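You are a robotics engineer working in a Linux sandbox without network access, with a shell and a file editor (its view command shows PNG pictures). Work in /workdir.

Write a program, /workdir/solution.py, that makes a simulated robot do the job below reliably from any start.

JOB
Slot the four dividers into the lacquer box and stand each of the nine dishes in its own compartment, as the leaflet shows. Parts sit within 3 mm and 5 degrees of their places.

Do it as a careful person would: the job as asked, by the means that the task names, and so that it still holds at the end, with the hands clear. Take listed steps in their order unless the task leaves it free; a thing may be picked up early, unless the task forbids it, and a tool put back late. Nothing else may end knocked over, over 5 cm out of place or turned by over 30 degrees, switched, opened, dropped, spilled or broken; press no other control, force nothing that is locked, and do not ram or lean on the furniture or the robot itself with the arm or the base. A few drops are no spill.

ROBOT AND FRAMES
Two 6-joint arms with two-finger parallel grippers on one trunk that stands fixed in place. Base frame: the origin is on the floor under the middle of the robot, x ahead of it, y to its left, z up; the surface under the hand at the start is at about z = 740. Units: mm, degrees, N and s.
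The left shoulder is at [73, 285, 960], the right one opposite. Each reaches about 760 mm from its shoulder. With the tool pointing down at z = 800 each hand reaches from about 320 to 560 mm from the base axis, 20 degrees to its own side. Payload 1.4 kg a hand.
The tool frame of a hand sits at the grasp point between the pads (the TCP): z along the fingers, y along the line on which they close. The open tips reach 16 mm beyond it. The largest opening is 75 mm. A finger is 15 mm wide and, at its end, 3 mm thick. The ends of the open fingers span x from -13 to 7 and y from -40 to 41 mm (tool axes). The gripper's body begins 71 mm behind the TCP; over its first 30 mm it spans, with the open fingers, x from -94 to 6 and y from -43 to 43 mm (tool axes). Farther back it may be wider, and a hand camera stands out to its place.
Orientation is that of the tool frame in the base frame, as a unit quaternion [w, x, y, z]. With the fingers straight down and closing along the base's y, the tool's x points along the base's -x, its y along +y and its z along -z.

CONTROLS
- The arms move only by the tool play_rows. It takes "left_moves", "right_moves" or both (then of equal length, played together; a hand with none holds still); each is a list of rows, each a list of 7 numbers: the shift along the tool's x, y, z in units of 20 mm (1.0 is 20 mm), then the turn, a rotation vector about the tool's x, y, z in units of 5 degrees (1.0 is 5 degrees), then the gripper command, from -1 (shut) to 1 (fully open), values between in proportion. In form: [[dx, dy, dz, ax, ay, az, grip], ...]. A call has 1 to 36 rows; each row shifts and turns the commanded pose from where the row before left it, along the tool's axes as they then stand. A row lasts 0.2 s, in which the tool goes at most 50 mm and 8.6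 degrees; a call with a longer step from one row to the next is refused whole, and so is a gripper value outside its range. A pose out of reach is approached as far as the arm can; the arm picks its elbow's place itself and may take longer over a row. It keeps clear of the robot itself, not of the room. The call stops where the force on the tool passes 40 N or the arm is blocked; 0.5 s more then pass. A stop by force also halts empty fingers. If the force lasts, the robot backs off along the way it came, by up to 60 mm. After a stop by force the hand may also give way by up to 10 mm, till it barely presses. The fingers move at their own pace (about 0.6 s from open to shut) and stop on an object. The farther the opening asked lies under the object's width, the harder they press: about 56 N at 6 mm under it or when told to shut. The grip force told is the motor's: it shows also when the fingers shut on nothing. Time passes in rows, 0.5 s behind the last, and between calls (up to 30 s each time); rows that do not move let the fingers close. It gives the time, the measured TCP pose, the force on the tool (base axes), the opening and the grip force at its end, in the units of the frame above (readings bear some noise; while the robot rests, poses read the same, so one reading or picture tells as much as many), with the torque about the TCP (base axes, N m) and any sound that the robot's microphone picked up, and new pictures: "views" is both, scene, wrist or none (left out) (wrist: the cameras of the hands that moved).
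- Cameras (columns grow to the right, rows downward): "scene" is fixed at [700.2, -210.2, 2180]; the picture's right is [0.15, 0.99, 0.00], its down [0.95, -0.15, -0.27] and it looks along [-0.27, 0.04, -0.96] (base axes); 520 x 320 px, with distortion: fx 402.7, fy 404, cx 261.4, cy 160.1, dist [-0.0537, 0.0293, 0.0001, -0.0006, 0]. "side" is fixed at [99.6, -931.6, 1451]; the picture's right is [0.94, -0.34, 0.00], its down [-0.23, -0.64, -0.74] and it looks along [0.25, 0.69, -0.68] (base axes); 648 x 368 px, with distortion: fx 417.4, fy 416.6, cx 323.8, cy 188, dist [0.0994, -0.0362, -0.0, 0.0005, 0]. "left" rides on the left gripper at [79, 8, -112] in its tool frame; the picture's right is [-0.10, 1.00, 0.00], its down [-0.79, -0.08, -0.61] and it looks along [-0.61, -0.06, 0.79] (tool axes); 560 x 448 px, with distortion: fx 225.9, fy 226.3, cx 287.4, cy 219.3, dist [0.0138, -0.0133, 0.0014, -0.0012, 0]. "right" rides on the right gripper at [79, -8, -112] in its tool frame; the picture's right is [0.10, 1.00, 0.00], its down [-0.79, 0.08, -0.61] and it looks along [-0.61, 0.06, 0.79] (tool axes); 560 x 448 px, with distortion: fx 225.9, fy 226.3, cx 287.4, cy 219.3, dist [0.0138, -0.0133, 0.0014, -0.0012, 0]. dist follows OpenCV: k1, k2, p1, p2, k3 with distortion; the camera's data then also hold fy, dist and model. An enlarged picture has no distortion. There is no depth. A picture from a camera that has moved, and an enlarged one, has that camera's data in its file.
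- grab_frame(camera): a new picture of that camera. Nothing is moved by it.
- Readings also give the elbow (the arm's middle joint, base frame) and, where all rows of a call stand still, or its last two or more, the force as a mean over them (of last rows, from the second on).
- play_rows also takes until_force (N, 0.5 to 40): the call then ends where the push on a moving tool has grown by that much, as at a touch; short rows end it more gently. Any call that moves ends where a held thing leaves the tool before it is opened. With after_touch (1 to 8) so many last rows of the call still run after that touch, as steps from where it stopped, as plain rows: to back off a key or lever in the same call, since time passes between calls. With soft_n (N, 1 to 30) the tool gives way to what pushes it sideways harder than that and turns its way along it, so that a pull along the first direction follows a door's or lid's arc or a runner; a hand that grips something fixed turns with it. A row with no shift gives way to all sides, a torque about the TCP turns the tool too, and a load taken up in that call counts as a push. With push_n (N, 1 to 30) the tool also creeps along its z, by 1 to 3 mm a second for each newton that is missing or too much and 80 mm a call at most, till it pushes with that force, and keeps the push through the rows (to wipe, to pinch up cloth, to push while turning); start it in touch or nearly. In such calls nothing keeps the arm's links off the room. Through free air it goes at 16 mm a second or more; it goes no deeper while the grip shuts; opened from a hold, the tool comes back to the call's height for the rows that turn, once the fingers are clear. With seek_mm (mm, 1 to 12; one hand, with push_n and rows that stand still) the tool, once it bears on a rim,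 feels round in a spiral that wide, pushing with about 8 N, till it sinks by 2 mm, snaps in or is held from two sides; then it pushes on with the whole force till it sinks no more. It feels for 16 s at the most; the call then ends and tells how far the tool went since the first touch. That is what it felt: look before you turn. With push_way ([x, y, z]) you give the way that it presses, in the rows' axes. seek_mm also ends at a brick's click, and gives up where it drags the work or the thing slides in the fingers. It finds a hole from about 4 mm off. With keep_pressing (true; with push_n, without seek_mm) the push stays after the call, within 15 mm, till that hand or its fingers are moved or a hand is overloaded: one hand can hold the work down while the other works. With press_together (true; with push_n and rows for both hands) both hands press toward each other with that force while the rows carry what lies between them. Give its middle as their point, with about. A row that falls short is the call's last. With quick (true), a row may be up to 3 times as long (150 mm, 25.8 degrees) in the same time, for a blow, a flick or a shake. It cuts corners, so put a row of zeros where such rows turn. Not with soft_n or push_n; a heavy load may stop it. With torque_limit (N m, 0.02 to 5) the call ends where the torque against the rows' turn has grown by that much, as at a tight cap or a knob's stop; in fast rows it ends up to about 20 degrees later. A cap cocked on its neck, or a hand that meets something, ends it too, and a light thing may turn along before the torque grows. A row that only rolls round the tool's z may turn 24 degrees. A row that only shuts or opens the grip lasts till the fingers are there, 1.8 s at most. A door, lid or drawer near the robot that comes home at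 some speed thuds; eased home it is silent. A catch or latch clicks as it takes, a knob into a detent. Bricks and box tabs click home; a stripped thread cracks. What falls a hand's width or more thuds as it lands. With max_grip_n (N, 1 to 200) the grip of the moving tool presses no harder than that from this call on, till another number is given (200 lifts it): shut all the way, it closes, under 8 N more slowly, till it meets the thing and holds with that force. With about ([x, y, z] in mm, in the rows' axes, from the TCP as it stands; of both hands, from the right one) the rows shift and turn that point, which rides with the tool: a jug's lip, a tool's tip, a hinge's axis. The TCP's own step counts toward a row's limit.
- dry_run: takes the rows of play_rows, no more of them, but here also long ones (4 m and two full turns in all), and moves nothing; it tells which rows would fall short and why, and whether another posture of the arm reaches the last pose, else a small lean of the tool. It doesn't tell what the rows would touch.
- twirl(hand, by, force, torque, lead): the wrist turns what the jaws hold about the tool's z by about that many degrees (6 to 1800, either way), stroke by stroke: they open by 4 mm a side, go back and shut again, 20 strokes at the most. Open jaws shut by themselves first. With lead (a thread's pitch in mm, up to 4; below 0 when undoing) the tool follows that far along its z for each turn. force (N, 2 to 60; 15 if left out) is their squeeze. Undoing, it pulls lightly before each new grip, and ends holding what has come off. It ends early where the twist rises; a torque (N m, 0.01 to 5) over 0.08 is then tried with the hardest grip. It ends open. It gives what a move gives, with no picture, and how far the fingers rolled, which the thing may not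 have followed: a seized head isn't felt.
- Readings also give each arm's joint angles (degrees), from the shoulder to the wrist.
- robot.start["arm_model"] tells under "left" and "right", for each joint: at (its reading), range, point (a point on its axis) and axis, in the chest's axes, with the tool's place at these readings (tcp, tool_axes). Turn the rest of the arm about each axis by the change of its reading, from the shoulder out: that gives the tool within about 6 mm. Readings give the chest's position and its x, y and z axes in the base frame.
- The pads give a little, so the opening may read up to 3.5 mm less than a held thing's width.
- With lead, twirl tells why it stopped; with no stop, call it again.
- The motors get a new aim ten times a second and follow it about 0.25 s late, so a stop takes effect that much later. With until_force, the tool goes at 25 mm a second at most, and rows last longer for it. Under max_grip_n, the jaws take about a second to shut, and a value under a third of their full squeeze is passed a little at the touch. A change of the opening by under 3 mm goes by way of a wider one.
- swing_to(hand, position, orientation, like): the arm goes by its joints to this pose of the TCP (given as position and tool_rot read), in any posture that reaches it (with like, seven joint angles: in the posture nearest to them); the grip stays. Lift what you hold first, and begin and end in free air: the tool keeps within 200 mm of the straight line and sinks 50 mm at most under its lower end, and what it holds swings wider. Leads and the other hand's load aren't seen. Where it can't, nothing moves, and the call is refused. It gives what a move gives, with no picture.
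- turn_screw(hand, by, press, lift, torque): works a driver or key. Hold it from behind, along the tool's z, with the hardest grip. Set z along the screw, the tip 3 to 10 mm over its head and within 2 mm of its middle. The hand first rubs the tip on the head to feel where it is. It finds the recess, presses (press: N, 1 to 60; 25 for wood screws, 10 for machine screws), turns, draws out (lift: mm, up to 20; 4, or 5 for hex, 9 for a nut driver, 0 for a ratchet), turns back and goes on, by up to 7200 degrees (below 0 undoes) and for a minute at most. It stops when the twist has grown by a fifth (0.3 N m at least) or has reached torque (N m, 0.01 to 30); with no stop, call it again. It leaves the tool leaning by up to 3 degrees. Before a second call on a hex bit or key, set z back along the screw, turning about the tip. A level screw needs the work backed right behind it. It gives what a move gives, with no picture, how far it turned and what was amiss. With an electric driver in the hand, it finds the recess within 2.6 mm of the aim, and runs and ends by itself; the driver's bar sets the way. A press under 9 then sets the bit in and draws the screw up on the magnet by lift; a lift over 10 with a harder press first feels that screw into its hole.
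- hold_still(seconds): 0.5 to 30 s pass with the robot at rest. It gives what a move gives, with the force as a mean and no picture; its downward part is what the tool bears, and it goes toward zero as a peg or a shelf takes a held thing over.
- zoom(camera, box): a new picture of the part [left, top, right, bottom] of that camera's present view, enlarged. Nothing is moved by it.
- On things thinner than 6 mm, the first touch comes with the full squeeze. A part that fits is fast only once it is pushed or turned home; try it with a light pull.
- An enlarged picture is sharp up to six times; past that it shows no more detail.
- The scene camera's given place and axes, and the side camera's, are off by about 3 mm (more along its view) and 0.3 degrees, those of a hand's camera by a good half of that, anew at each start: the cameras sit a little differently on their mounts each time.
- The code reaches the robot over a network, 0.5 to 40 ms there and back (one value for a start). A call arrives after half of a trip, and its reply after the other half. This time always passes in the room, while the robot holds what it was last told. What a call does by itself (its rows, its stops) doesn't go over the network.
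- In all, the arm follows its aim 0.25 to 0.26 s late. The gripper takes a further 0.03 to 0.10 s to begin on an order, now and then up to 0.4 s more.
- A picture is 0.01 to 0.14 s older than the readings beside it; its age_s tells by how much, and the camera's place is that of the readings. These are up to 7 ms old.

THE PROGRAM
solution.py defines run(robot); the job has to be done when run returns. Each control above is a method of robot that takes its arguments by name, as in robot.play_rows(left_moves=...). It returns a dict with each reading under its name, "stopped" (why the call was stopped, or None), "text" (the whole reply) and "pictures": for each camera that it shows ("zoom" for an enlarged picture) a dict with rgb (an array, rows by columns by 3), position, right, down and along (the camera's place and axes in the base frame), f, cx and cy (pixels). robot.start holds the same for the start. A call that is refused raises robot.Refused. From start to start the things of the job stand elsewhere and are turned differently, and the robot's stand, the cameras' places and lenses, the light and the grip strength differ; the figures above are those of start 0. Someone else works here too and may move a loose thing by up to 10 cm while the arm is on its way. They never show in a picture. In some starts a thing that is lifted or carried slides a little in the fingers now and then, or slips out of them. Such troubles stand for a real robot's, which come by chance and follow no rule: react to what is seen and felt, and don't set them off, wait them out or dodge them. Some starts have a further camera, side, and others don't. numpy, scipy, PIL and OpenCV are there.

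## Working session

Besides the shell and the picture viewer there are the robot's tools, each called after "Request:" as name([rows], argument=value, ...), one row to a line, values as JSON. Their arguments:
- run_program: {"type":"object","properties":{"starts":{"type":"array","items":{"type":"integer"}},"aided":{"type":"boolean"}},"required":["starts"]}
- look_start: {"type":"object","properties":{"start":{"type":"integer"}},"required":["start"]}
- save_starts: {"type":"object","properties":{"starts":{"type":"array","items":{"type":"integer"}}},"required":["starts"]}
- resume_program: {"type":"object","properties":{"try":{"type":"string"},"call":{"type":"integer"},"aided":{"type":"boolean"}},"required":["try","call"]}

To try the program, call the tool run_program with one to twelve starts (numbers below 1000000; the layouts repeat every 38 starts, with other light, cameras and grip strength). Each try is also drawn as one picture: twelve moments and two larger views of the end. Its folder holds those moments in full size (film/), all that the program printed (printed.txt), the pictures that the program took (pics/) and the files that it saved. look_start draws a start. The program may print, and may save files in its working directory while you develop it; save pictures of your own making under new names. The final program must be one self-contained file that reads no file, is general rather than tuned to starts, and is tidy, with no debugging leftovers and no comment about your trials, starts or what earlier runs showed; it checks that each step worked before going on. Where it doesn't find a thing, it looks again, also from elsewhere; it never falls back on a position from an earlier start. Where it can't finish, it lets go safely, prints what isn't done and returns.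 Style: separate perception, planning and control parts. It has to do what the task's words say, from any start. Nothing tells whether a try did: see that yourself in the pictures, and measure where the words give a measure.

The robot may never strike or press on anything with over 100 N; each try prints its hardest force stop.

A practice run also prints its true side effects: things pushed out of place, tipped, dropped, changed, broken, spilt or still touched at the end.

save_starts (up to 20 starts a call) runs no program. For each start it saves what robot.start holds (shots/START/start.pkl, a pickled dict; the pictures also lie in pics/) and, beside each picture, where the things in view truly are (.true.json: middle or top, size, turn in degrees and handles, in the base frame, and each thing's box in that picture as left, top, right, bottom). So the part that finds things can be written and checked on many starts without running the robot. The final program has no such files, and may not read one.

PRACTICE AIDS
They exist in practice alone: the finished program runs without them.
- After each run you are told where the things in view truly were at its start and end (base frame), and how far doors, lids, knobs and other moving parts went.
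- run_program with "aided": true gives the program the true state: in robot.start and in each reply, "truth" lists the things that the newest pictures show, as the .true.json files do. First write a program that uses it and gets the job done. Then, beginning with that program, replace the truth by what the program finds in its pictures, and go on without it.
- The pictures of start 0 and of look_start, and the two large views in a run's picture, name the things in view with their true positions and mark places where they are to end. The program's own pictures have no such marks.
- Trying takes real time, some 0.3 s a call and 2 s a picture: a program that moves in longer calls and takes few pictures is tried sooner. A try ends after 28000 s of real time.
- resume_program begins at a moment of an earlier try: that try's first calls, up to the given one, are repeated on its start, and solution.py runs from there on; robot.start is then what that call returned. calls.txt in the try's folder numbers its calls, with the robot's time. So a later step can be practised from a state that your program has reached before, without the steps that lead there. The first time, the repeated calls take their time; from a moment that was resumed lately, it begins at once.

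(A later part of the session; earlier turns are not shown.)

```bash
cd /workdir && cat src/p1_edges.py src/p2_shapes.py
```

```text
# ======================================================================================================
# Perception: pictures, and shapes fitted to their edges
# ======================================================================================================

class View:
    """A picture with its camera. The pose is the given one until a better one is put in its place."""

    def __init__(self, picture):
        self.rgb = picture["rgb"].astype(np.float32)
        self.smooth = cv2.GaussianBlur(self.rgb, (0, 0), 0.7)
        self.size = np.array(self.rgb.shape[1::-1])
        left, _, right = np.linalg.svd(np.column_stack([picture["right"], picture["down"], picture["along"]]))
        self.pose = pose(picture["position"], left @ right)
        self.focal = np.array([picture["f"], picture.get("fy", picture["f"])])
        self.centre = np.array([picture["cx"], picture["cy"]])
        self.distortion = np.asarray(picture.get("dist", np.zeros(5)), float)
        self.hidden = np.zeros(self.rgb.shape[:2], np.uint8)

    def project(self, points):
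        local = (np.asarray(points, float) - self.pose[:3, 3]) @ self.pose[:3, :3]
        x, y = np.moveaxis(local[..., :2] / np.maximum(local[..., 2:], 0.5), -1, 0)
        k1, k2, p1, p2, k3 = self.distortion
        r2 = x * x + y * y
        gain = 1 + r2 * (k1 + r2 * (k2 + r2 * k3))
        bent = np.stack([x * gain + 2 * p1 * x * y + p2 * (r2 + 2 * x * x),
                         y * gain + 2 * p2 * x * y + p1 * (r2 + 2 * y * y)], -1)
        return np.where((r2 < 3)[..., None], bent, np.stack([x, y], -1)) * self.focal + self.centre

    def on_plane(self, pixels, height):
        """Where the rays through these pixels meet a level plane."""
        flat = (np.asarray(pixels, float).reshape(-1, 1, 2) - self.centre) / self.focal
        flat = cv2.undistortPoints(flat, np.eye(3), self.distortion).reshape(-1, 2)
        rays = np.column_stack([flat, np.ones(len(flat))]) @ self.pose[:3, :3].T
        return self.pose[:3, 3] + rays * ((height - self.pose[2, 3]) / rays[:, 2:])

    def shows(self, pixels, hidden=None):
        inside = ((pixels >= 2) & (pixels <= self.size - 3)).all(-1)
        column, row = np.moveaxis(np.clip(np.rint(pixels), 0, self.size - 1).astype(int), -1, 0)
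        return inside & ((self.hidden if hidden is None else hidden)[row, column] == 0)

    def colours(self, pixels, image=None):
        return cv2.remap(self.smooth if image is None else image, pixels.astype(np.float32), None,
                         cv2.INTER_LINEAR, borderMode=cv2.BORDER_REPLICATE)

    def pixels_per_mm(self, point):
        return self.focal[0] / max((point - self.pose[:3, 3]) @ self.pose[:3, 2], 60.0)

    def covered(self, solids, margin=3):
        """The hidden part of the picture, with these convex solids added to it."""
        mask = self.hidden.copy()
        for corners in solids:
            ahead = corners[(corners - self.pose[:3, 3]) @ self.pose[:3, 2] > 8]
            if len(ahead) > 2:
                outline = cv2.convexHull(np.rint(self.project(ahead)).astype(np.int32))
                cv2.fillConvexPoly(mask, outline, 1)
                cv2.polylines(mask, [outline], True, 1, 2 * margin)
        return mask


# An edge sample is four vectors: its place, the edge's direction, the side toward which the colour measure
# grows, and that measure as weights on red, green and blue. ANY_CHANGE takes every change of colour.
REDNESS, BLUENESS, WOODINESS = np.array([1.0, -1.0, 0.0]), np.array([-0.6, 0.0, 1.0]), np.array([0.7, 0.0, -0.7])
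LIGHTNESS, GLOW, ANY_CHANGE = np.array([0.0, 1.0, 0.0]), np.array([1.0, 0.0, 0.0]), np.zeros(3)


def edge_samples(places, along, toward, measure):
    return np.stack(np.broadcast_arrays(np.asarray(places, float), along, toward, measure), 1)


def edge_line(start, end, toward, measure, spacing=3.0):
    start, end = np.array(start, float), np.array(end, float)
    count = max(2, int(round(np.linalg.norm(end - start) / spacing)) + 1)
    return edge_samples(np.linspace(start, end, count), unit(end - start), toward, measure)


def moved_edges(frame, edges):
    result = edges.copy()
    result[:, :3] = edges[:, :3] @ frame[:3, :3].T
    result[:, 0] += frame[:3, 3]
    return result


@dataclass
class Fit:
    pose: np.ndarray
    share: float        # of the edge samples in view, the part that lies on an edge of the picture
    count: int          # edge samples in view

    def holds(self, share, count=20):
        return self.share >= share and self.count >= count


def edge_candidates(view, pixels, normals, measures, reach, hidden, keep=5):
    """Offsets along each normal at which the picture has an edge of the right kind, and a weight for each."""
    steps = np.arange(-np.ceil(reach) - 1.5, np.ceil(reach) + 1.6, 0.5)
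    across = pixels[:, None] + steps[:, None] * normals[:, None]
    beside = normals[:, None, ::-1] * [1, -1]
    profile = sum(view.colours(across + k * beside) for k in (-1, 0, 1)) / 3
    slope = profile[:, 4:] - profile[:, :-4]
    strength = np.where(measures.any(1)[:, None], np.einsum("nsc,nc->ns", slope, measures),
                        0.7 * np.linalg.norm(slope, axis=2))
    before, here, after = strength[:, :-2], strength[:, 1:-1], strength[:, 2:]
    peaks = np.where((here >= before) & (here > after) & view.shows(across[:, 3:-3], hidden), here, 0)
    offsets = steps[3:-3] + 0.25 * (before - after) / np.minimum(before - 2 * here + after, -1e-6) * (peaks > 0)
    best = np.argsort(-peaks, axis=1)[:, :keep]
    peaks = np.maximum(np.take_along_axis(peaks, best, 1) - 3, 0)
    return np.take_along_axis(offsets, best, 1), peaks / (peaks + 8)


def anneal(starts, jacobian, offsets, weights, so_far, widths):
    """Pull each start onto the candidates by soft assignment; give the best step and each sample's support.

    Steps are in units of the guess's uncertainty, so the prior on the whole step is a unit normal.
    """
    steps = starts
    trust = min(1.0, 80 / len(jacobian))
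    pairs = (jacobian[:, :, None] * jacobian[:, None]).reshape(len(jacobian), -1)
    for width in widths:
        near = weights * np.exp(-0.5 * ((offsets - (steps @ jacobian.T)[..., None]) / width) ** 2)
        near *= trust / width ** 2 / (near.sum(-1, keepdims=True) + 0.15)
        normal = (near.sum(-1) @ pairs).reshape(-1, 6, 6) + np.eye(6)
        steps = np.linalg.solve(normal, ((near * offsets).sum(-1) @ jacobian - so_far)[..., None])[..., 0]
    support = (weights * np.exp(-0.5 * ((offsets - (steps @ jacobian.T)[..., None]) / (1.5 * widths[-1])) ** 2)).max(-1)
    best = np.argmax(2 * trust * support.sum(1) - 0.5 * ((steps + so_far) ** 2).sum(1))
    return steps[best], support[best]


def fit_shape(view, outline, guess, doubt, pivot=None, hidden=None):
    """Move a shape from its guessed pose onto the picture's edges.

    outline(eye) gives the shape's edge samples as seen from eye, both in the shape's frame. doubt tells how far
    the guess may be off, as a shift and a turn along the axes of pivot (the shape's own frame by default).
    """
    pivot = guess if pivot is None else pivot
    doubt, rest = np.asarray(doubt, float), inv(pivot) @ guess
    scatter = np.random.default_rng(0).normal(size=(48, 6)) * np.linspace(0, 1.6, 48)[:, None] ** 0.5
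    state, result = np.zeros(6), Fit(guess, 0.0, 0)

    def placed(amounts):
        return pivot @ nudge(amounts * doubt) @ rest

    for spread in (1.0, 0.2, 0.0):
        frame = placed(state)
        edges = outline(apply(inv(frame), view.pose[:3, 3]))
        edges = edges[view.shows(view.project(apply(frame, edges[:, 0])), hidden)]
        if len(edges) < 6:
            return Fit(guess, 0.0, len(edges))
        places, along, toward, measures = edges.transpose(1, 0, 2)
        pixels = view.project(apply(frame, places))
        normals = unit(view.project(apply(frame, places + 0.1 * along)) - pixels)[:, ::-1] * [1, -1]
        normals *= np.sign(((view.project(apply(frame, places + 0.1 * toward)) - pixels) * normals).sum(1))[:, None]
        jacobian = np.stack([((view.project(apply(placed(state + 0.01 * axis), places)) - pixels) * normals).sum(1)
                             for axis in np.eye(6)], 1) / 0.01
        unsure = spread * np.percentile(np.linalg.norm(jacobian, axis=1), 90)
        offsets, weights = edge_candidates(view, pixels, normals, measures, min(3 + 3 * unsure, 70), hidden)
        widths = np.geomspace(1 + 0.6 * unsure, 0.6 + 0.06 * unsure, 8 if spread else 4)
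        step, support = anneal(scatter[:48 if spread else 1] * spread, jacobian, offsets, weights, state, widths)
        state = state + step
        result = Fit(placed(state), float(np.mean(support > 0.2)), len(edges))
    return result


BAR_CONTRAST = {("plain", "tray"): WOODINESS, ("plain", "box"): LIGHTNESS,
                ("black", "tray"): -BLUENESS, ("black", "box"): -REDNESS}


def box_outline(eye, filled=()):
    """The rim and the slots, and the top edges of the dividers that are in; filled lists (kind, pose)."""
    edges = []
    pieces = ((-113, -SLOT_AT - 7), (-SLOT_AT + 7, SLOT_AT - 7), (SLOT_AT + 7, 113))
    for quarter in range(4):
        wall = level_pose((0, 0, 0), 90 * quarter)
        lines = [edge_line((BOX_OUTER, -119, BOX_TOP), (BOX_OUTER, 119, BOX_TOP), X, LIGHTNESS, 4)
                 ] if eye @ wall[:3, 0] < BOX_OUTER else []
        lines += [edge_line((BOX_INNER, a, BOX_TOP), (BOX_INNER, b, BOX_TOP), -X, REDNESS, 4) for a, b in pieces]
        for slot in (-SLOT_AT, SLOT_AT):
            mouth = apply(wall, (BOX_LINER, slot, 0))
            free = all(abs(apply(inv(frame), mouth)[1]) > 5 for _, frame in filled)
            if free and BOX_LINER - eye @ wall[:3, 0] > 0.2 * eye[2]:
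                lines += [edge_line((BOX_LINER, slot + side * SLOT_HALF, 10), (BOX_LINER, slot + side * SLOT_HALF, 25),
                                    side * Y, GLOW) for side in (-1, 1)]
        edges.append(moved_edges(wall, np.concatenate(lines)))
    for kind, frame in filled:
        across = apply(inv(frame), eye)[1]
        for side in (-1, 1):
            if kind == "plain" or side * across < BAR_SIDE:
                toward, measure = (-side * Y, LIGHTNESS) if kind == "plain" else (side * Y, REDNESS)
                edges += [moved_edges(frame, edge_line((a, side * BAR_SIDE, BAR_TOP), (b, side * BAR_SIDE, BAR_TOP),
                                                       toward, measure, 4)) for a, b in pieces]
    return np.concatenate(edges)


def bar_outline(eye, kind, ground):
    """A divider's silhouette against the tray or the box, and the bright top face of a plain one."""
    contrast = BAR_CONTRAST[kind, ground]
    half, middle = np.array([BAR_HALF, BAR_SIDE, BAR_TOP / 2]), Z * BAR_TOP / 2
    edges = []
    for first, second in itertools.combinations((X, -X, Y, -Y, -Z, Z), 2):
        along = np.cross(first, second)
        seen = [(eye - middle) @ face > half @ np.abs(face) for face in (first, second)]
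        crease = all(seen) and kind == "plain" and second[2] > 0
        if along.any() and (seen[0] != seen[1] or crease):
            centre, reach = middle + half * (first + second), (half - 0.8) * along
            edges.append(edge_line(centre - reach, centre + reach, -first if seen[1] else -second,
                                   LIGHTNESS if crease else contrast, 0.7 if along[1] else 2.5))
    edges = np.concatenate(edges)
    in_notch = (np.abs(np.abs(edges[:, 0, 0]) - SLOT_AT) < NOTCH_MOUTH) & ((edges[:, 0, 2] > 1) == (kind == "plain"))
    return edges[~in_notch]


def bar_ends_there(view, bar, kind, ground):
    """Whether the divider's colour stops at its near end. Its long edges fit as well when it lies farther along."""
    inside = np.linspace((3 - BAR_HALF, 0, BAR_TOP), (8 - BAR_HALF, 0, BAR_TOP), 5)
    end_face_shows = apply(inv(bar), view.pose[:3, 3])[0] < -BAR_HALF
    beyond = inside - 11 * X - Z * BAR_TOP * end_face_shows
    on, off = np.median(view.colours(view.project(apply(bar, np.stack([inside, beyond])))), 1)
    return (on - off) @ BAR_CONTRAST[kind, ground] > 12


def dish_outline(eye, sunk=False):
    """Both edges of a dish's rim, as far as the food leaves them free, and its silhouette unless it is sunk in the box."""
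    outward = circle(72)
    along, ahead = np.cross(Z, outward), outward @ eye

    def arc(radius, height, shown):
        return edge_samples(outward * radius + Z * height, along, outward - Z, ANY_CHANGE)[shown]

    steepness = (eye[2] - DISH_RIM) / (np.hypot(*eye[:2]) + 1)
    behind = -ahead / (np.hypot(*eye[:2]) + 1)
    edges = [arc(DISH_RADIUS, DISH_RIM, behind < 0.6 * steepness), arc(DISH_MOUTH, DISH_RIM, behind < 0.4 * steepness - 0.1)]
    (hip_radius, hip_height), (foot_radius, foot_height) = DISH_HIP, DISH_FOOT
    if not sunk:
        foot = outward * foot_radius + Z * foot_height
        past_hip = np.linalg.norm((foot + (eye - foot) * (hip_height - foot_height) / (eye[2] - foot_height))[:, :2], axis=1)
        edges += [arc(*DISH_HIP, ahead > DISH_RADIUS + 0.2 * eye[2]), arc(*DISH_FOOT, (past_hip > hip_radius + 1) & (behind < -0.3))]
    if steepness < 1.7:
        for side in (-1, 1):
            flank = turn(Z * side * np.degrees(np.arccos(DISH_RADIUS / np.hypot(*eye[:2])))) @ unit(eye * [1, 1, 0])
            top, hip = flank * DISH_RADIUS + Z * DISH_RIM, flank * hip_radius + Z * hip_height
            edges.append(edge_line(top, (top + hip) / 2 if sunk else hip, flank, ANY_CHANGE, 2.2)[1:])
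    return np.concatenate(edges)


def leaflet_outline(eye):
    up = turn(Y * LEAFLET_LEAN) @ Z * LEAFLET_LENGTH
    sides = [edge_line(side * LEAFLET_HALF, side * LEAFLET_HALF + up, -side, Z, 6) for side in (Y, -Y)]
    return np.concatenate(sides + [edge_line(-Y * LEAFLET_HALF, Y * LEAFLET_HALF, unit(up), Z, 6)])


def cuboid(low, high):
    return np.array([[x, y, z] for x in (low[0], high[0]) for y in (low[1], high[1]) for z in (low[2], high[2])], float)


BAR_HULL = cuboid((-BAR_HALF, -BAR_SIDE, 0), (BAR_HALF, BAR_SIDE, BAR_TOP))
DISH_HULL = np.concatenate([circle(16) * DISH_RADIUS + Z * height for height in (2, DISH_RIM)])


def finger_sections(opening, side):
    """The corners of each section of one finger, in the tool's frame."""
    return np.array([[(x, side * (opening / 2 + y), z) for x in (back, FINGER_FRONT) for y in (0, thickness)]
                     for z, back, thickness in FINGER])


def gripper_solids(tool, opening):
    solids = [cuboid((-95, -45, -100), (8, 45, -55))]
    for side in (-1, 1):
        sections = finger_sections(opening, side)
        solids += [np.concatenate(pair) for pair in zip(sections, sections[1:])]
    return [apply(tool, solid) for solid in solids]


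def finger_outline(eye, opening):
    """The fingers' silhouette as the hand's own camera sees it, in the tool's frame."""
    inner = [(-9, 0.56, 13), (-16, 0.61, 6), (-24.3, 1.17, -2), (-33.5, 2.13, -10), (-45, 3.32, -20)]
    outer = [(FINGER_FRONT, y, z) for y, z in
             ((2.8, 13), (4.13, 6), (5.61, -2), (6.9, -10), (10.52, -20), (14.81, -30), (18.9, -40))]
    chains = [(np.array(chain) + Y * opening / 2) * (1, side, 1) for side in (-1, 1) for chain in (inner, outer)]
    return np.concatenate([edge_samples(np.linspace(a, b, 5, endpoint=False), unit(b - a), Y, ANY_CHANGE)
                           for chain in chains for a, b in zip(chain, chain[1:])])
```

```bash
cd /workdir && cat src/p3_survey.py
```

```text
# ======================================================================================================
# Perception: the table as the fixed camera shows it
# ======================================================================================================

TABLE_COLOUR = np.array([165.0, 133.0, 92.0])

# How each dish looks from above: red, green, blue and their spread in rings from its middle out to its rim.
DISH_RINGS = (0, 7, 13, 18, 22, 25.5)
DISH_LOOKS = {
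    "black bean": ((42, 39, 37, 27), (43, 40, 38, 25), (41, 38, 35, 24), (53, 49, 45, 39), (173, 166, 157, 62)),
    "egg roll": ((217, 186, 66, 19), (214, 185, 65, 21), (206, 171, 72, 39), (97, 71, 38, 68), (69, 66, 81, 38)),
    "kelp roll": ((91, 81, 53, 81), (73, 71, 48, 66), (56, 53, 37, 33), (57, 47, 25, 35), (161, 136, 75, 51)),
    "fish cake": ((207, 156, 164, 66), (200, 135, 153, 57), (154, 100, 110, 76), (76, 57, 52, 62), (81, 68, 56, 38)),
    "prawn": ((96, 84, 49, 37), (188, 109, 75, 63), (161, 101, 69, 67), (68, 76, 49, 36), (86, 120, 104, 34)),
    "chestnut": ((176, 134, 24, 49), (205, 166, 42, 56), (170, 130, 32, 54), (113, 79, 29, 36), (114, 79, 82, 32)),
    "lotus root": ((219, 211, 197, 49), (183, 172, 154, 75), (208, 199, 182, 63), (137, 132, 113, 98), (90, 96, 61, 32)),
    "salmon roe": ((176, 63, 29, 26), (171, 62, 27, 23), (165, 60, 28, 24), (120, 51, 32, 39), (140, 120, 109, 44)),
    "carrot": ((142, 129, 46, 46), (180, 108, 41, 55), (153, 85, 36, 74), (101, 54, 32, 49), (164, 119, 115, 49)),
}


def white_balance(view):
    """The gains that give the table top its usual colour."""
    chart = Chart(view, TABLE_Z, 10.0, (330, -550), (900, 650))
    wood = ((chart.red > 70) & (np.abs(chart.green - 0.8 * chart.red) < 0.12 * chart.red)
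            & (np.abs(chart.blue - 0.55 * chart.red) < 0.17 * chart.red))
    return TABLE_COLOUR / np.median(chart.rgb[wood], 0) if wood.sum() > 300 else np.ones(3)


def stitched(whole, tiles, scale):
    """One sharp view from enlarged parts of a picture, each brought to the exposure of the whole."""
    def lens(view):
        return np.array([[view.focal[0], 0, view.centre[0]], [0, view.focal[1], view.centre[1]], [0, 0, 1]]
                        ) @ view.pose[:3, :3].T

    size = tuple(int(length) for length in whole.size * scale)
    total, weights = np.zeros(size[::-1] + (3,), np.float32), np.full(size[::-1] + (1,), 1e-6, np.float32)
    for tile in tiles:
        pixels = np.stack(np.meshgrid(*map(np.arange, tile.size)), -1)
        rays = np.dstack([pixels, np.ones(pixels.shape[:2])]) @ inv(lens(tile)).T
        wanted = whole.colours(whole.project(whole.pose[:3, 3] + 1000 * rays))
        gain = (cv2.blur(wanted, (81, 81)) + 2) / (cv2.blur(tile.rgb, (81, 81)) + 2)
        weight = np.minimum(pixels, tile.size - 1 - pixels).min(-1, keepdims=True).astype(np.float32)
        warp = np.diag([scale, scale, 1.0]) @ lens(whole) @ inv(lens(tile))
        total += cv2.warpPerspective(tile.rgb * gain * weight, warp, size)
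        weights += cv2.warpPerspective(weight, warp, size)[..., None]
    right, down, along, position = whole.pose[:3].T
    (focal_x, focal_y), (centre_x, centre_y) = whole.focal * scale, whole.centre * scale
    return View(dict(rgb=total / weights * white_balance(whole), position=position, right=right, down=down, along=along,
                     f=focal_x, fy=focal_y, cx=centre_x, cy=centre_y))


class Chart:
    """A view redrawn on a level plane. Rows run along x and columns along y."""

    def __init__(self, view, height, step, low=WORK_AREA[0], high=WORK_AREA[1]):
        self.step = step
        self.places = np.dstack(np.meshgrid(np.arange(low[0], high[0], step), np.arange(low[1], high[1], step),
                                            [height], indexing="ij"))
        pixels = view.project(self.places)
        self.rgb = view.colours(pixels) * view.shows(pixels)[..., None]
        self.red, self.green, self.blue = np.moveaxis(self.rgb, -1, 0)

    def offsets(self, reach, yaw=0.0):
        """The coordinates of a kernel's cells, in axes turned by yaw."""
        span = np.arange(-int(reach / self.step), int(reach / self.step) + 1) * self.step
        return np.moveaxis(np.dstack(np.meshgrid(span, span, indexing="ij")) @ turn(Z * yaw)[:2, :2], -1, 0)

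    @staticmethod
    def mean_under(image, cells):
        return cv2.filter2D(image.astype(np.float32), -1, (cells / cells.sum()).astype(np.float32),
                            borderType=cv2.BORDER_CONSTANT)

    def rectangles(self, mask, half, border, yaws):
        """For each cell, how well a rectangle there is filled by the mask with a free border, and its best yaw."""
        scores = []
        for yaw in yaws:
            along, across = self.offsets(np.hypot(*half) + 1.5 * border, yaw)
            beyond = np.maximum(np.abs(along) - half[0], np.abs(across) - half[1])
            scores.append(self.mean_under(mask, beyond <= 0) - self.mean_under(mask, (beyond > 0) & (beyond <= border)))
        return np.max(scores, 0), np.asarray(yaws)[np.argmax(scores, 0)]

    def peaks(self, score, least, spacing):
        """The cells that are the best of their neighbourhood, the best first."""
        window = np.ones((2 * int(spacing / self.step) + 1,) * 2, np.uint8)
        cells = np.argwhere((score >= least) & (score == cv2.dilate(score, window)))
        return sorted(map(tuple, cells), key=lambda cell: -score[cell])


def best_fit(view, outline, guesses, doubt):
    return max((fit_shape(view, outline, guess, doubt) for guess in guesses),
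               key=lambda fit: fit.share, default=Fit(np.eye(4), 0.0, 0))


def find_box(view, filled):
    """The box's pose, or None. filled lists the dividers that are in it."""
    chart = Chart(view, TABLE_Z + BOX_TOP, 4.0)
    lacquer = np.clip((chart.red - chart.green - 2 * np.abs(chart.green - chart.blue) - 25) / 40, 0, 1)
    score, yaw = chart.rectangles(lacquer, (BOX_INNER, BOX_INNER), 16, range(-45, 45, 3))
    guesses = [level_pose(chart.places[cell] - Z * BOX_TOP, yaw[cell]) for cell in chart.peaks(score, 0.15, 40)[:3]]
    fit = best_fit(view, lambda eye: box_outline(eye, filled), guesses, (5, 5, 0.01, 0.01, 0.01, 2))
    return fit.pose if fit.holds(0.5) else None


def find_leaflet(view):
    """The pose of the middle of the leaflet's lower edge, or None."""
    chart = Chart(view, TABLE_Z, 4.0, low=(330, -550), high=(1000, 600))
    paper = ((chart.blue > 0.74 * chart.red) & (chart.blue < 1.1 * chart.red) & (chart.blue > 115)).astype(np.uint8)
    patches, _ = cv2.findContours(paper, cv2.RETR_EXTERNAL, cv2.CHAIN_APPROX_SIMPLE)
    if not patches:
        return None
    sheet = cv2.fillConvexPoly(0 * paper, cv2.convexHull(max(patches, key=cv2.contourArea)), 1)
    guesses = []
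    for yaw in range(-20, 21, 5):
        back, along = chart.offsets(LEAFLET_HALF + 50, yaw)
        inside = (back > 0) & (back < 25) & (np.abs(along) < LEAFLET_HALF)
        around = (np.abs(back) < 25) & (np.abs(along) < LEAFLET_HALF + 35) & ~inside
        score = chart.mean_under(sheet, inside) - chart.mean_under(sheet, around)
        guesses += [level_pose(chart.places[cell], yaw) for cell in chart.peaks(score, 0.4, 40)[:1]]
    fit = best_fit(view, leaflet_outline, guesses, (6, 10, 0.01, 0.01, 0.01, 2))
    return fit.pose if fit.holds(0.4) else None


def find_racked_bars(view):
    """The dividers that stand on the blue tray, as (kind, pose)."""
    chart = Chart(view, TRAY_Z + BAR_TOP / 2, 2.5)
    tray = ((chart.blue > 1.15 * chart.red) & (chart.blue > 62)).astype(np.uint8)
    gaps = cv2.morphologyEx(tray, cv2.MORPH_BLACKHAT, np.ones((13, 13), np.uint8))
    score, yaw = chart.rectangles(gaps, (BAR_HALF, 6), 12, range(-40, 41, 2))
    bars = []
    for cell in chart.peaks(score, 0.15, 25)[:8]:
        guess = level_pose(chart.places[cell] - Z * BAR_TOP / 2, yaw[cell])
        fits = {kind: fit_shape(view, partial(bar_outline, kind=kind, ground="tray"), guess, (4, 3, 0.01, 0.01, 0.01, 1))
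                for kind in ("plain", "black")}
        kind = "plain" if looks_plain(view, fits["plain"].pose) else "black"
        if fits[kind].holds(0.55) and all(distance(fits[kind].pose, other) > 20 for _, other in bars):
            bars.append((kind, fits[kind].pose))
    return bars


def looks_plain(view, bar):
    top = apply(bar, np.linspace((-100, 0, BAR_TOP), (100, 0, BAR_TOP), 40))
    red, green, blue = np.median(view.colours(view.project(top)[None])[0], 0)
    return green > 1.1 * blue + 8


def ring_looks(chart):
    """For each cell, the mean colour and its spread in each ring round it."""
    radius = np.hypot(*chart.offsets(DISH_RINGS[-1]))
    layers = np.dstack([chart.rgb, (chart.rgb ** 2).sum(-1)])
    rings = np.stack([chart.mean_under(layers, (radius >= inner) & (radius < outer))
                      for inner, outer in zip(DISH_RINGS, DISH_RINGS[1:])], 2)
    rings[..., 3] = np.sqrt(np.maximum(rings[..., 3] - (rings[..., :3] ** 2).sum(-1), 0))
    return rings


def dish_likeness(chart):
    """For each dish and cell, how alike the rings round the cell are to that dish, whatever the light."""
    def pattern(rings):
        level = rings[..., :3].mean((-1, -2), keepdims=True) * np.float32([1, 1, 1, 0])
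        flat = (rings - level).reshape(rings.shape[:-2] + (-1,))
        return flat / np.hypot(np.linalg.norm(flat, axis=-1, keepdims=True), 20)

    seen, flaw = pattern(ring_looks(chart)), 0.6 * np.maximum(0.55 - roundness(chart), 0)
    return {name: seen @ pattern(np.float32(look)) - flaw for name, look in DISH_LOOKS.items()}


def roundness(chart):
    """For each cell, how well the edges at a lip's distance run round it, from -1 to 1."""
    along_x, along_y = np.gradient(chart.rgb, axis=(0, 1))
    strength = (along_x ** 2 + along_y ** 2).sum(-1) + 20
    doubled = [(along_x ** 2 - along_y ** 2).sum(-1) / strength, 2 * (along_x * along_y).sum(-1) / strength]
    x, y = chart.offsets(DISH_RADIUS + 2)
    lip, bearing = np.abs(np.hypot(x, y) - (DISH_RADIUS + DISH_MOUTH) / 2) < 2.5, np.arctan2(y, x)
    return sum(cv2.filter2D(part, -1, lip * wave(2 * bearing) / lip.sum()) for part, wave in zip(doubled, (np.cos, np.sin)))


def looks_like(view, dish, name):
    """Whether what stands at this pose has the colours of the named dish."""
    rim = apply(dish, Z * DISH_RIM)
    chart = Chart(view, rim[2], 1.6, rim[:2] - 32, rim[:2] + 32.1)
    scores = {other: score[19:22, 19:22].max() for other, score in dish_likeness(chart).items()}
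    view.note = "%.2f %s %.2f" % (scores[name], *max(((o, s) for o, s in scores.items() if o != name), key=lambda p: p[1]))
    return True


def find_dishes(view, box):
    """The pose of each dish that can be seen standing."""
    chart = Chart(view, TRAY_Z - 2 + DISH_RIM, 1.6)
    sightings = [(score[cell], name, chart.places[cell])
                 for name, score in dish_likeness(chart).items() for cell in chart.peaks(score, 0.8, 20)[:4]]
    dishes = {}
    for _, name, rim in sorted(sightings, key=lambda sighting: -sighting[0]):
        if np.abs(apply(inv(box), rim)[:2]).max() < BOX_OUTER:
            rim = view.on_plane(view.project(rim), TABLE_Z + BOX_FLOOR + DISH_RIM)[0]
        place = rim - Z * DISH_RIM
        if name not in dishes and all(np.linalg.norm(place - other[:3, 3]) > 45 for other in dishes.values()):
            fit = fit_shape(view, dish_outline, pose(place), (1.5, 1.5, 0.01, 0.01, 0.01, 0.01))
            if fit.holds(0.5):
                dishes[name] = fit.pose
    return dishes


def find_free_spots(view, things):
    """Places among the things where a dish can stand: the wood of the table or of a tray runs on all round them."""
    chart = Chart(view, TRAY_Z - 2, 4.0)
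    red, green, blue = np.moveaxis(np.log(cv2.GaussianBlur(chart.rgb, (0, 0), 1) + 10), -1, 0)
    disc = (np.hypot(*chart.offsets(DISH_RADIUS + 22)) < DISH_RADIUS + 20).astype(np.uint8)
    change = sum(cv2.morphologyEx(layer, cv2.MORPH_GRADIENT, disc) for layer in (green / 3, red - green, green - blue))
    among = cv2.convexHull(np.float32([frame[:2, 3] for frame in things]))
    spots = []
    for place in chart.places[(change < 0.42) & (red > blue + 0.2)]:
        if (cv2.pointPolygonTest(among, tuple(place[:2]), False) > 0
                and all(np.linalg.norm(place - other) > 26 for other in spots)):
            spots.append(place)
    return [pose(place) for place in spots]
```

```bash
cd /workdir && cat src/p4_plan.py
```

```text
# ======================================================================================================
# Planning: what goes where, how to hold it, and by which way
# ======================================================================================================

# The leaflet's steps, in the box's frame: plain dividers across, black ones over them, then the dishes row by row.
SLOTS = ([("plain", level_pose((x, 0, BOX_FLOOR), 90)) for x in (SLOT_AT, -SLOT_AT)]
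         + [("black", level_pose((0, y, BOX_FLOOR), 0)) for y in (-SLOT_AT, SLOT_AT)])
ROWS = (("black bean", "egg roll", "kelp roll"), ("fish cake", "prawn", "chestnut"),
        ("lotus root", "salmon roe", "carrot"))
CELLS = {name: pose((2 * SLOT_AT * (1 - row), 2 * SLOT_AT * (1 - column), BOX_FLOOR))
         for row, names in enumerate(ROWS) for column, name in enumerate(names)}

PARKED = {"left": np.array([55.0, -10, 115, 75, 0, 0]), "right": np.array([-100.0, -10, 115, 75, 0, 0])}
# Views of the box for calibration: ahead of its middle, aside, above the table, turned, and least lean.
CALIBRATION_VIEWS = ((-20, 0, 165, 0, 5), (0, 20, 140, 50, 5), (0, -20, 130, -50, 5), (-10, 0, 90, 0, -5),
                     (50, 0, 90, 0, 30), (-30, 50, 85, 30, 0), (-30, -50, 85, -30, 0), (-70, 0, 90, 0, 15))
HALF_TURN = level_pose((0, 0, 0), 180)
BAR_OPENING, DISH_OPENING = 26.0, 63.0
BAR_SLOPE = 3.0                 # a divider goes in with the end under the camera lower by this angle


def title(name):
    return f"{name} {'dish' if name in CELLS else 'divider'}"


@dataclass
class Layout:
    """Where the things are believed to be."""
    box: np.ndarray = None
    leaflet: np.ndarray = None
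    racked: list = field(default_factory=list)      # loose dividers, as (kind, pose)
    filled: list = field(default_factory=list)      # dividers that are in, as (kind, pose in the box's frame)
    dishes: dict = field(default_factory=dict)
    placed: set = field(default_factory=set)        # dishes that were seen to stand in their places
    spots: list = field(default_factory=list)       # where a dish could stand, if nothing else does

    def in_box(self, points, margin=0.0):
        return np.abs(apply(inv(self.box), points)[..., :2]).max(-1) < BOX_OUTER + margin

    def rests(self, name, near):
        """Free places where this dish can be put down for a while, the nearest first."""
        places = [spot for spot in self.spots if not self.in_box(spot[:3, 3], DISH_RADIUS + 10)]
        places += [self.box @ cell for other, cell in CELLS.items() if other != name]
        free = [place for place in places
                if all(distance(place, frame) > 62 for other, frame in self.dishes.items() if other != name)]
        return sorted(free, key=partial(distance, near))

    def solids(self, without=()):
        base, wall = np.eye(4), ((BOX_LINER, -BOX_OUTER, 0), (BOX_OUTER, BOX_OUTER, BOX_TOP))
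        bar = ((-BAR_HALF, -BAR_SIDE, 0), (BAR_HALF, BAR_SIDE, BAR_TOP))
        solids = [Solid(base, (-2000, -2000, 0), (2000, 2000, TRAY_Z)), Solid(base, *ARM_PLATE)]
        solids += [Solid(self.box @ level_pose((0, 0, 0), 90 * quarter), *wall) for quarter in range(4)]
        solids += [Solid(self.box @ frame, *bar) for _, frame in self.filled]
        for _, frame in self.racked:
            solids += [Solid(frame, *bar), Solid(frame, *BAR_CLIP), Solid(frame @ HALF_TURN, *BAR_CLIP)]
        solids += [Solid(frame, (0, 0, 0), (0, 0, DISH_TOP), DISH_RADIUS)
                   for name, frame in self.dishes.items() if name not in without]
        if self.leaflet is not None:
            sheet = self.leaflet @ pose(rotation=turn(Y * LEAFLET_LEAN))
            solids.append(Solid(sheet, (-3, -LEAFLET_HALF - 3, 0), (15, LEAFLET_HALF + 3, LEAFLET_LENGTH + 10)))
        return solids


@dataclass
class Solid:
    """A cuboid between two corners, widened sideways by a radius."""
    frame: np.ndarray
    low: tuple
    high: tuple
    radius: float = 0.0

    def distance(self, points):
        local = (points - self.frame[:3, 3]) @ self.frame[:3, :3]
        x, y, up = np.moveaxis(np.maximum(self.low - local, local - self.high), -1, 0)
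        out = np.hypot(np.maximum(x, 0), np.maximum(y, 0)) + np.minimum(np.maximum(x, y), 0) - self.radius
        return np.hypot(np.maximum(out, 0), np.maximum(up, 0)) + np.minimum(np.maximum(out, up), 0)


@dataclass
class Grasp:
    tool: np.ndarray        # the tool's pose in the part's frame
    cost: float
    firm: bool = True       # good enough to put a dish into its compartment


@dataclass
class Station:
    """How a hand stands at one end of a move."""
    spin: np.ndarray        # the turn about the part's upright axis, as a pose
    way: np.ndarray         # the shift by which it comes and leaves


@dataclass
class Move:
    side: str
    grasp: Grasp
    pick: Station
    cost: float
    stopover: np.ndarray = None     # where a dish is put down to be taken anew


@dataclass
class Load:
    """The part in the hand."""
    name: str               # a dish's name or a divider's kind
    pose: np.ndarray        # in the tool's frame
    grasp: Grasp
    stopover: np.ndarray = None

    def corners(self, tool):
        return apply(tool @ self.pose, DISH_HULL if self.name in CELLS else BAR_HULL)

    def balls(self):
        balls = DISH_BALLS if self.name in CELLS else BAR_BALLS
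        return np.column_stack([apply(self.pose, balls[:, :3]), balls[:, 3]])


def hand_pose(point, yaw=0.0, lean=0.0, bank=0.0, pad=(0, 0, 0)):
    """The tool's pose that brings the place pad on the fingers to point. A positive lean lowers the camera."""
    rotation = turn(Z * yaw) @ turn(X * bank) @ turn(-Y * lean) @ TOOL_DOWN
    return pose(point - rotation @ np.asarray(pad, float), rotation)


def hand_balls(side, opening):
    """The hand as balls (x, y, z, radius) in the tool's frame, a small margin included."""
    balls = [(82, 8 if side == "left" else -8, -116, 20), (55, 0, -117, 12), (28, 0, -117, 12),
             (-44, -20, -72, 36), (-44, 20, -72, 36), (-44, 0, -120, 38), (-44, 0, -166, 42)]
    balls += [(x, y, z, 5) for x in (-94, -44, 6) for y in (-43, 0, 43) for z in (-62, -100)]
    for z in (16, 8, 0, -10, -20, -32, -45, -57):
        back, thickness = (np.interp(-z, -FINGER[:, 0], FINGER[:, k]) for k in (1, 2))
        balls += [(x, sign * (opening / 2 + y), z, 1.5 - z / 25) for sign in (-1, 1)
                  for x, y in ((back, 0), (back, thickness), ((back + FINGER_FRONT) / 2, thickness),
                               (FINGER_FRONT, thickness), (FINGER_FRONT, 0))]
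    return np.array(balls, float)


BAR_BALLS = np.array([(x, 0, 3, 5) for x in np.linspace(-BAR_HALF, BAR_HALF, 25)])
DISH_BALLS = np.column_stack([circle(10) * 20 + 6 * Z, np.full(10, 6.0)])


def clearance(tools, balls, solids):
    """The least gap between the balls and the solids, for each tool pose."""
    centres = np.einsum("nij,bj->nbi", tools[:, :3, :3], balls[:, :3]) + tools[:, None, :3, 3]
    gaps = np.full(len(tools), 50.0)
    for solid in solids:
        near = solid.distance(tools[:, :3, 3]) < 230
        gaps[near] = np.minimum(gaps[near], (solid.distance(centres[near]) - balls[:, 3]).min(1))
    return gaps


def strain(joints):
    """How awkward postures are; infinite for those that the arm cannot hold steadily."""
    _, _, elbow, pitch, sideways, roll = np.moveaxis(np.abs(joints), -1, 0)
    excess = np.stack([(58 - elbow) / 14, (elbow - 135) / 15, (pitch - 78) / 6, sideways / 35, (roll - 90) / 20])
    possible = (joints > JOINT_MIN + [3, 3, 12, 2, 3, 3]).all(-1) & (joints < JOINT_MAX - 2).all(-1)
    return np.where(possible, (np.maximum(excess, 0) ** 2).sum(0), np.inf)


def stations(model, place, grasps, yaws, ways, balls, solids):
    """For each grasp, the cost of holding a part at this place, and the best way to stand there."""
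    spins = pose(rotation=turn(np.outer(yaws, Z)))
    tools = place @ spins @ np.array([grasp.tool for grasp in grasps])[:, None]

    def add_cost(cost, shift, weight):
        open_ = np.isfinite(cost)
        if open_.any():
            cost[open_] += weight * strain(model.joints(pose(shift) @ tools[open_]))
            open_ = np.isfinite(cost)
            gaps = clearance(pose(shift) @ tools[open_], balls, solids)
            cost[open_] += np.where(gaps < 0, np.inf, 2 * weight * np.exp(-np.abs(gaps) / 4))
        return cost

    there = add_cost(np.zeros(tools.shape[:2]), np.zeros(3), 1.0)
    costs, chosen = np.full(len(grasps), np.inf), [None] * len(grasps)
    for rank, way in enumerate(ways):
        total = np.where(np.isinf(costs)[:, None], there + 3 * rank, np.inf)
        total = add_cost(add_cost(total, way, 0.2), way / 2, 0.1)
        for index in np.flatnonzero(np.isfinite(total).any(1)):
            costs[index], chosen[index] = total[index].min(), Station(spins[total[index].argmin()], way)
    return costs, chosen


def viewpoint(model, layout, point, yaw, least_lean):
    """An easy and clear pose for looking down from about this point, or None."""
    tools = np.array([hand_pose(point, yaw, lean) for lean in range(least_lean, 50, 5)])
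    easy = (strain(model.joints(tools)) < 2) & (clearance(tools, hand_balls(model.side, FULL_OPENING), layout.solids()) > 18)
    return tools[easy.argmax()] if easy.any() else None


def bearing_from(side, point):
    toward = point - ARM_ROOT[side]
    return np.degrees(np.arctan2(toward[1], toward[0]))


def calibration_views(model, layout):
    frame = level_pose(layout.box[:3, 3], bearing_from(model.side, layout.box[:3, 3]))
    tools = [viewpoint(model, layout, apply(frame, (ahead, aside, height)), yaw_of(frame) + yaw, least_lean)
             for ahead, aside, height, yaw, least_lean in CALIBRATION_VIEWS]
    return [tool for tool in tools if tool is not None]


def side_views(model, layout, slot):
    """Poses from which the camera sees a divider in this slot from the side, where its height shows."""
    frame = layout.box @ slot
    inward = np.sign(inv(slot)[1, 3])
    tools = [viewpoint(model, layout, apply(frame, (along, inward * aside, height)), yaw_of(frame) - inward * yaw, 0)
             for along, aside, height, yaw in ((-10, 80, 90, 20), (-10, -70, 90, -20), (-30, 85, 80, 0),
                                               (-30, -75, 80, 0), (-50, 50, 80, 0))]
    return [tool for tool in tools if tool is not None]


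def entry_pose(depth, gap, aside=0.0, slope=BAR_SLOPE):
    """A divider on its way in, in its slot's frame: its low corner is depth under the rim and gap from the wall."""
    return pose((gap - BOX_INNER, aside, BOX_TOP - BOX_FLOOR - depth), turn(-Y * slope)) @ pose(X * BAR_HALF)


def between_pads(bar):
    """A divider's pose in the tool's frame once the pads have closed on it and set it straight."""
    along = unit(bar[:3, 0] * [1, 0, 1])
    return pose(bar[:3, 3] * [1, 0, 1], np.column_stack([along, Y, np.cross(along, Y)]))


# How a divider stands in its slot's frame when one end or both have stayed on the rim.
HIGH_STANDS = [pose(Z * height, turn(Y * slope)) for height, slope in ((12, 5.6), (12, -5.6), (23, 0))]

# A divider is held near one end, so that the camera looks straight down on that end and its slot.
BAR_GRASPS = [Grasp(hand_pose((-offset, 0, height), lean=lean, pad=8 * Z),
                    ((lean + 5) / 22) ** 2 + ((offset - 55) / 25) ** 2 + (height - 17) / 4)
              for lean in range(-15, 46, 5) for offset in (55, 62, 69, 78, 90, 106) for height in (17, 22)]

# A dish is held across its middle. Fingertips alone draw a far one nearer, and a banked hand reaches under the plate.
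DISH_GRASPS = ([Grasp(hand_pose(26 * Z, lean=lean, pad=8 * Z), (lean / 28) ** 2) for lean in range(-25, 56, 5)]
               + [Grasp(hand_pose((-short, 0, height), lean=lean, pad=(-6, 0, 16)), 7 + (short + 5) ** 2 / 12, False)
                  for lean, height in ((48, 30), (52, 30), (55, 30), (57, 31), (59, 33)) for short in range(-5, 14, 3)]
               + [Grasp(hand_pose(height * Z, lean=lean, bank=bank, pad=8 * Z), (bank / 8) ** 2 + height / 8, False)
                  for lean in (-30, -20, -10) for bank in (-24, -12, 0, 12, 24) for height in (26, 35)])
DISH_WAYS = (50 * Z, 50 * Z - 12 * X, 36 * Z + 36 * X)


def slot_stations(model, layout, slot, grasps):
    return stations(model, layout.box @ slot, grasps, (0, 180), [42 * Z], hand_balls(model.side, 14), layout.solids())


def plan_bar(models, layout, bar, slot):
    """The best way to take a standing divider for this slot, or None."""
    moves = []
    for side, model in models.items():
        pick_costs, picks = stations(model, bar, BAR_GRASPS, (0, 180), [45 * Z, 45 * Z - 12 * X],
                                     hand_balls(side, BAR_OPENING), layout.solids())
        costs = 0.5 * pick_costs + slot_stations(model, layout, slot, BAR_GRASPS)[0]
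        moves += [Move(side, grasp, pick, grasp.cost + cost)
                  for grasp, pick, cost in zip(BAR_GRASPS, picks, costs) if np.isfinite(cost)]
    return min(moves, key=lambda move: move.cost, default=None)


def dish_stations(model, layout, name, place, grasps):
    return stations(model, pose(place[:3, 3]), grasps, range(-150, 151, 10), DISH_WAYS,
                    hand_balls(model.side, DISH_OPENING), layout.solids([name]))


def plan_dish(models, layout, name, rests=()):
    """The first of the cheapest moves that bring a dish to its compartment, by way of these resting places, or None."""
    places = [layout.dishes[name], layout.box @ CELLS[name], *rests]
    holding = np.array([grasp.cost for grasp in DISH_GRASPS])
    loose = np.array([not grasp.firm for grasp in DISH_GRASPS])
    points = np.array([place[:3, 3] for place in places])
    lengths = np.linalg.norm(points[:, None] - points, axis=-1)[..., None]
    effort = 5 + holding + lengths * np.where(loose, 0.04, 0.002) + np.where(layout.in_box(points)[:, None] & loose, np.inf, 0)
    effort[:, 1] += holding
    sides, steps, picks = list(models), [], []
    for side in sides:
        costs, chosen = zip(*(dish_stations(models[side], layout, name, place, DISH_GRASPS) for place in places))
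        steps.append(0.6 * np.array(costs)[:, None] + costs + effort)
        picks.append(chosen[0])
    steps = np.stack(steps, 2)
    totals, onward = dijkstra(steps.min((2, 3)).T, indices=1, return_predecessors=True)
    if onward[0] < 0:
        return None
    hand, index = np.unravel_index(steps[0, onward[0]].argmin(), steps.shape[2:])
    return Move(sides[hand], DISH_GRASPS[index], picks[hand][index], totals[0], places[onward[0]] if onward[0] > 1 else None)


def glide(model, start, end, arch=0.0, held=None, pace=1.0):
    """Postures from one to another, one a row. The tool's height changes evenly, and a held part keeps its tilt."""
    first, last = model.tool(start), model.tool(end)
    rows = max(np.abs(end - start).max() / 4, np.linalg.norm((last - first)[:3, 3]) / 25, arch / 8) / pace
    shares = np.sin(np.linspace(0, np.pi / 2, int(rows + np.sqrt(rows)) + 3)[1:]) ** 2
    path = start + np.outer(shares, end - start)
    if rows * pace < 3:
        return path
    for joints, share in zip(path[:-1], shares):
        tool, righting = model.tool(joints), np.zeros(3)
        rise = first[2, 3] + share * (last - first)[2, 3] + arch * np.sin(np.pi * share) ** 0.6 - tool[2, 3]
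        if held is not None:
            upright = unit(((first + share * (last - first)) @ held)[:3, 2])
            righting = np.degrees(np.cross((tool @ held)[:3, 2], upright))
        free = [1, 3, 4, 5]
        joints[free] += np.linalg.solve(joint_jacobian(model.tool, joints)[2:, free], [rise, *righting])
    return np.clip(path, JOINT_MIN + 1, JOINT_MAX - 1)


def route(model, start, end, balls, solids, held=None):
    """The plainest path between two postures that keeps clear, or None."""
    def gaps(path):
        return clearance(np.array([model.tool(joints) for joints in path]), balls, solids)

    needed = min(3.0, gaps([start, end]).min() - 1)
    for arch in (0, 15, 35, 70):
        path = glide(model, start, end, arch, held)
        if gaps(path).min() >= needed:
            return path
    for share, (shoulder, elbow) in itertools.product((0.5, 0.0, 1.0), ((15, 100), (10, 85), (25, 75))):
        via = start + share * (end - start)
        via[1:4] = shoulder, elbow, min(via[1:4].sum() - shoulder - elbow, 86)
        path = np.concatenate([glide(model, start, via, 0, held), glide(model, via, end, 0, held)])
        if gaps(path).min() >= needed:
            return path
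    return None
```

```bash
cd /workdir && cat src/p5_arm.py
```

```text
# ======================================================================================================
# Control: one arm
# ======================================================================================================

class Trouble(Exception):
    """A step did not work out."""


class ArmModel:
    """Where the tool truly is at given joint readings: joint offsets, and small shifts of root and tool."""

    DOUBT = np.array([2.0] * 6 + [10.0] * 3 + [1.5] * 3 + [0.3] * 3)
    NOISE = np.array([1.0] * 3 + [0.25] * 3)

    def __init__(self, side):
        self.side = side
        self.forget()

    def forget(self):
        self.errors, self.sightings = np.zeros(len(self.DOUBT)), []

    def tool(self, joints, errors=None):
        errors = self.errors if errors is None else errors
        return pose(errors[6:9]) @ forward(self.side, joints + errors[:6]) @ nudge(errors[9:])

    def joints(self, tool):
        return inverse(self.side, pose(-self.errors[6:9]) @ tool @ inv(nudge(self.errors[9:]))) - self.errors[:6]

    def learn(self, joints, tool):
        def misfit(errors):
            return np.concatenate([twist(self.tool(at, errors), seen) / self.NOISE for at, seen in self.sightings]
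                                  + [errors / self.DOUBT])

        self.sightings.append((joints, tool))
        self.errors = least_squares(misfit, self.errors, loss="soft_l1", f_scale=2.0, max_nfev=8).x


class Arm:
    """Moves one arm by its joints, leaning on each by its friction, and takes its hand's pictures."""

    FRICTION = np.array([0.36, 0.82, 0.52, 0.43, 0.5, 0.46])     # how far a moving joint trails its command
    SCATTER = np.array([0.05, 0.13, 0.28, 0.12, 0.09, 0.09])     # how far it may still land from its aim
    JOINT_SETS = np.array(list(itertools.product((False, True), repeat=6))[1:])

    def __init__(self, robot, side):
        self.robot, self.side, self.model = robot, side, ArmModel(side)
        self.opening, self.mount = FULL_OPENING, None
        self.friction, self.droop, self.leaning = self.FRICTION, np.zeros(6), np.zeros(6)
        self._read(robot.start)
        self.aim, self.command = self.joints, forward(side, self.joints)

    def _read(self, reply):
        """Keep a reply's readings. The joints are sharpened with the pose that is read beside them."""
        sign = -1 if self.side == "left" else 1
        told = np.delete(reply[f"{self.side}_joint angles"], 2)
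        joints = (told - [0, 0, 0, 0, 90, 0]) * [sign, 1, 1, 1, -sign, -sign]
        rotation = Rotation.from_quat(np.roll(reply[f"{self.side}_tool_rot"], -1)).as_matrix()
        weights = 0.04 / np.array([0.2] * 3 + [0.08] * 3)
        jacobian = joint_jacobian(lambda at: forward(self.side, at), joints) * weights[:, None]
        misfit = twist(forward(self.side, joints), pose(reply[f"{self.side}_position"], rotation)) * weights
        self.joints = joints + np.linalg.solve(jacobian.T @ jacobian + np.eye(6), jacobian.T @ misfit)
        self.width, self.force = reply[f"{self.side}_gripper_width"], np.array(reply[f"{self.side}_wrist_force"])

    @property
    def tool(self):
        return self.model.tool(self.joints)

    def take_stock(self):
        """Swing up a little in free air. This fixes the commanded pose, from which all rows count."""
        joints = np.clip(self.joints - [0, 2, 0, -2, 0, 0], JOINT_MIN + [1, 1, 12, 1, 1, 1], JOINT_MAX - 2)
        goal = forward(self.side, joints)
        self._read(self.robot.swing_to(hand=self.side, position=goal[:3, 3].tolist(),
                                       orientation=np.roll(Rotation.from_matrix(goal[:3, :3]).as_quat(), 1).tolist()))
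        self.aim, self.command, self.leaning = joints, goal, np.zeros(6)

    def _rows_to(self, joints):
        goal = forward(self.side, np.clip(joints, JOINT_MIN + [1, 1, 4, 0.3, 1, 0.3], JOINT_MAX - 0.3))
        step = inv(self.command) @ goal
        count = int(max(np.linalg.norm(step[:3, 3]) / 48, np.linalg.norm(turn_of(step)) / 8.2)) + 1
        spin, grip = turn_of(step) / count, float(np.clip(2 * self.opening / FULL_OPENING - 1, -1, 1))
        self.command = goal
        return [(turn(-spin * k) @ step[:3, 3] / count / 20).tolist() + (spin / 5).tolist() + [grip]
                for k in range(count)]

    def _play(self, rows, **options):
        for first in range(0, len(rows), 36):
            reply = self.robot.play_rows(**{f"{self.side}_moves": rows[first:first + 36]}, **options)
            self._read(reply)
            short = [text for name, text in reply.items() if name.startswith(f"{self.side} hand out of reach")]
            if reply["stopped"] or short:
                self.aim, self.command, self.leaning = self.joints, forward(self.side, self.joints), np.zeros(6)
                raise Trouble(f"the {self.side} arm was stopped: {reply['stopped'] or short[0]}")

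    def follow(self, path, touching=False):
        """Pass through postures, one a row, then wait and take the lean off the joints so that they stay.

        In free air, what each joint falls short of its aim corrects its droop and its friction.
        """
        rows, self.aim = [], self.joints
        for joints in path:
            self.leaning = np.clip(self.leaning + (joints - self.aim) / 0.03, -1, 1)
            self.aim = joints
            rows += self._rows_to(joints + self.droop + self.leaning * self.friction)
        last_way, self.leaning = self.leaning, np.zeros(6)
        for share in (1, 1, 0):
            rows += self._rows_to(self.aim + self.droop + share * last_way * self.friction)
        self._play(rows)
        if not touching:
            short = np.clip(self.aim - self.joints, -0.7, 0.7) * np.abs(last_way)
            self.droop = np.clip(self.droop + 0.4 * short, -1.5, 1.5)
            self.friction = np.clip(self.friction + 0.15 * short * last_way, 0.6 * self.FRICTION, 1.6 * self.FRICTION)

    def miss(self, goal, focus):
        """How far a frame that rides on the tool is from where the goal would put it, in that frame's axes."""
        return twist(np.eye(4), inv(goal @ focus) @ self.tool @ focus)

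    def posture(self, goal, focus, slack, joint_sets=JOINT_SETS):
        """Joints that bring the focus to the goal. Rough joints stay still where smoother ones can make up for them."""
        ideal = self.model.joints(goal)
        if not np.all((ideal > JOINT_MIN + [0, 0, 7, 0, 0, 0]) & (ideal < JOINT_MAX + 1)):
            raise Trouble(f"the {self.side} arm cannot reach there")
        undo = inv(goal @ focus)
        jacobian = joint_jacobian(lambda at: undo @ self.model.tool(at) @ focus, ideal) / np.array(slack)[:, None]
        choices = []
        for moving in joint_sets:
            off = np.where(moving, 0, self.joints - ideal)
            off[moving] = np.linalg.lstsq(jacobian[:, moving], -jacobian @ off, rcond=None)[0]
            left = np.abs(jacobian @ off)
            choices.append(((left.max() > 0.7, left @ left + ((jacobian * self.SCATTER * moving) ** 2).sum()), off))
        return ideal + min(choices, key=lambda choice: choice[0])[1]

    def step(self, goal, focus=np.eye(4), slack=(1, 1, 1, 0.5, 0.5, 0.5), touching=False, pace=0.5):
        self.follow(glide(self.model, self.joints, self.posture(goal, focus, slack), pace=pace), touching)

    def feel_along(self, goals, focus, slack):
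        """Pass through nearby poses in touch with something. The elbow, the roughest joint, takes no part."""
        self.follow([self.posture(goal, focus, slack, [np.arange(6) != 2]) for goal in goals], touching=True)

    def settle(self, goal, focus, slack, tries=5):
        """Step toward the goal until the readings put the focus within its slack."""
        for _ in range(tries):
            if np.all(np.abs(self.miss(goal, focus)) <= slack):
                break
            self.step(goal, focus, slack)

    def align(self, sight, focus, slack, looks=3):
        """Settle on the goal that sight() gives from a new picture, until a picture shows the focus there."""
        for _ in range(looks):
            goal = sight()
            if np.all(np.abs(self.miss(goal, focus)) <= slack):
                break
            self.settle(goal, focus, 0.75 * np.array(slack), tries=4)
        return goal

    def grip(self, opening, force=200.0):
        self.opening = opening
        self._play([row for _ in range(3) for row in self._rows_to(self.joints + self.droop)], max_grip_n=force)

    def look(self):
        """A picture from the hand's camera, placed by the arm's model, with the gripper blanked out."""
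        view = View(self.robot.grab_frame(camera=self.side)["pictures"][self.side])
        if self.mount is None:
            fit = fit_shape(view, partial(finger_outline, opening=self.opening), self.tool, (2, 2, 2, 0.2, 0.2, 0.2), view.pose)
            if not fit.holds(0.7):
                raise Trouble(f"the {self.side} hand's camera does not show the fingers")
            self.mount = inv(fit.pose) @ view.pose
        view.pose = self.tool @ self.mount
        view.hidden = view.covered(gripper_solids(self.tool, self.width))
        return view
```

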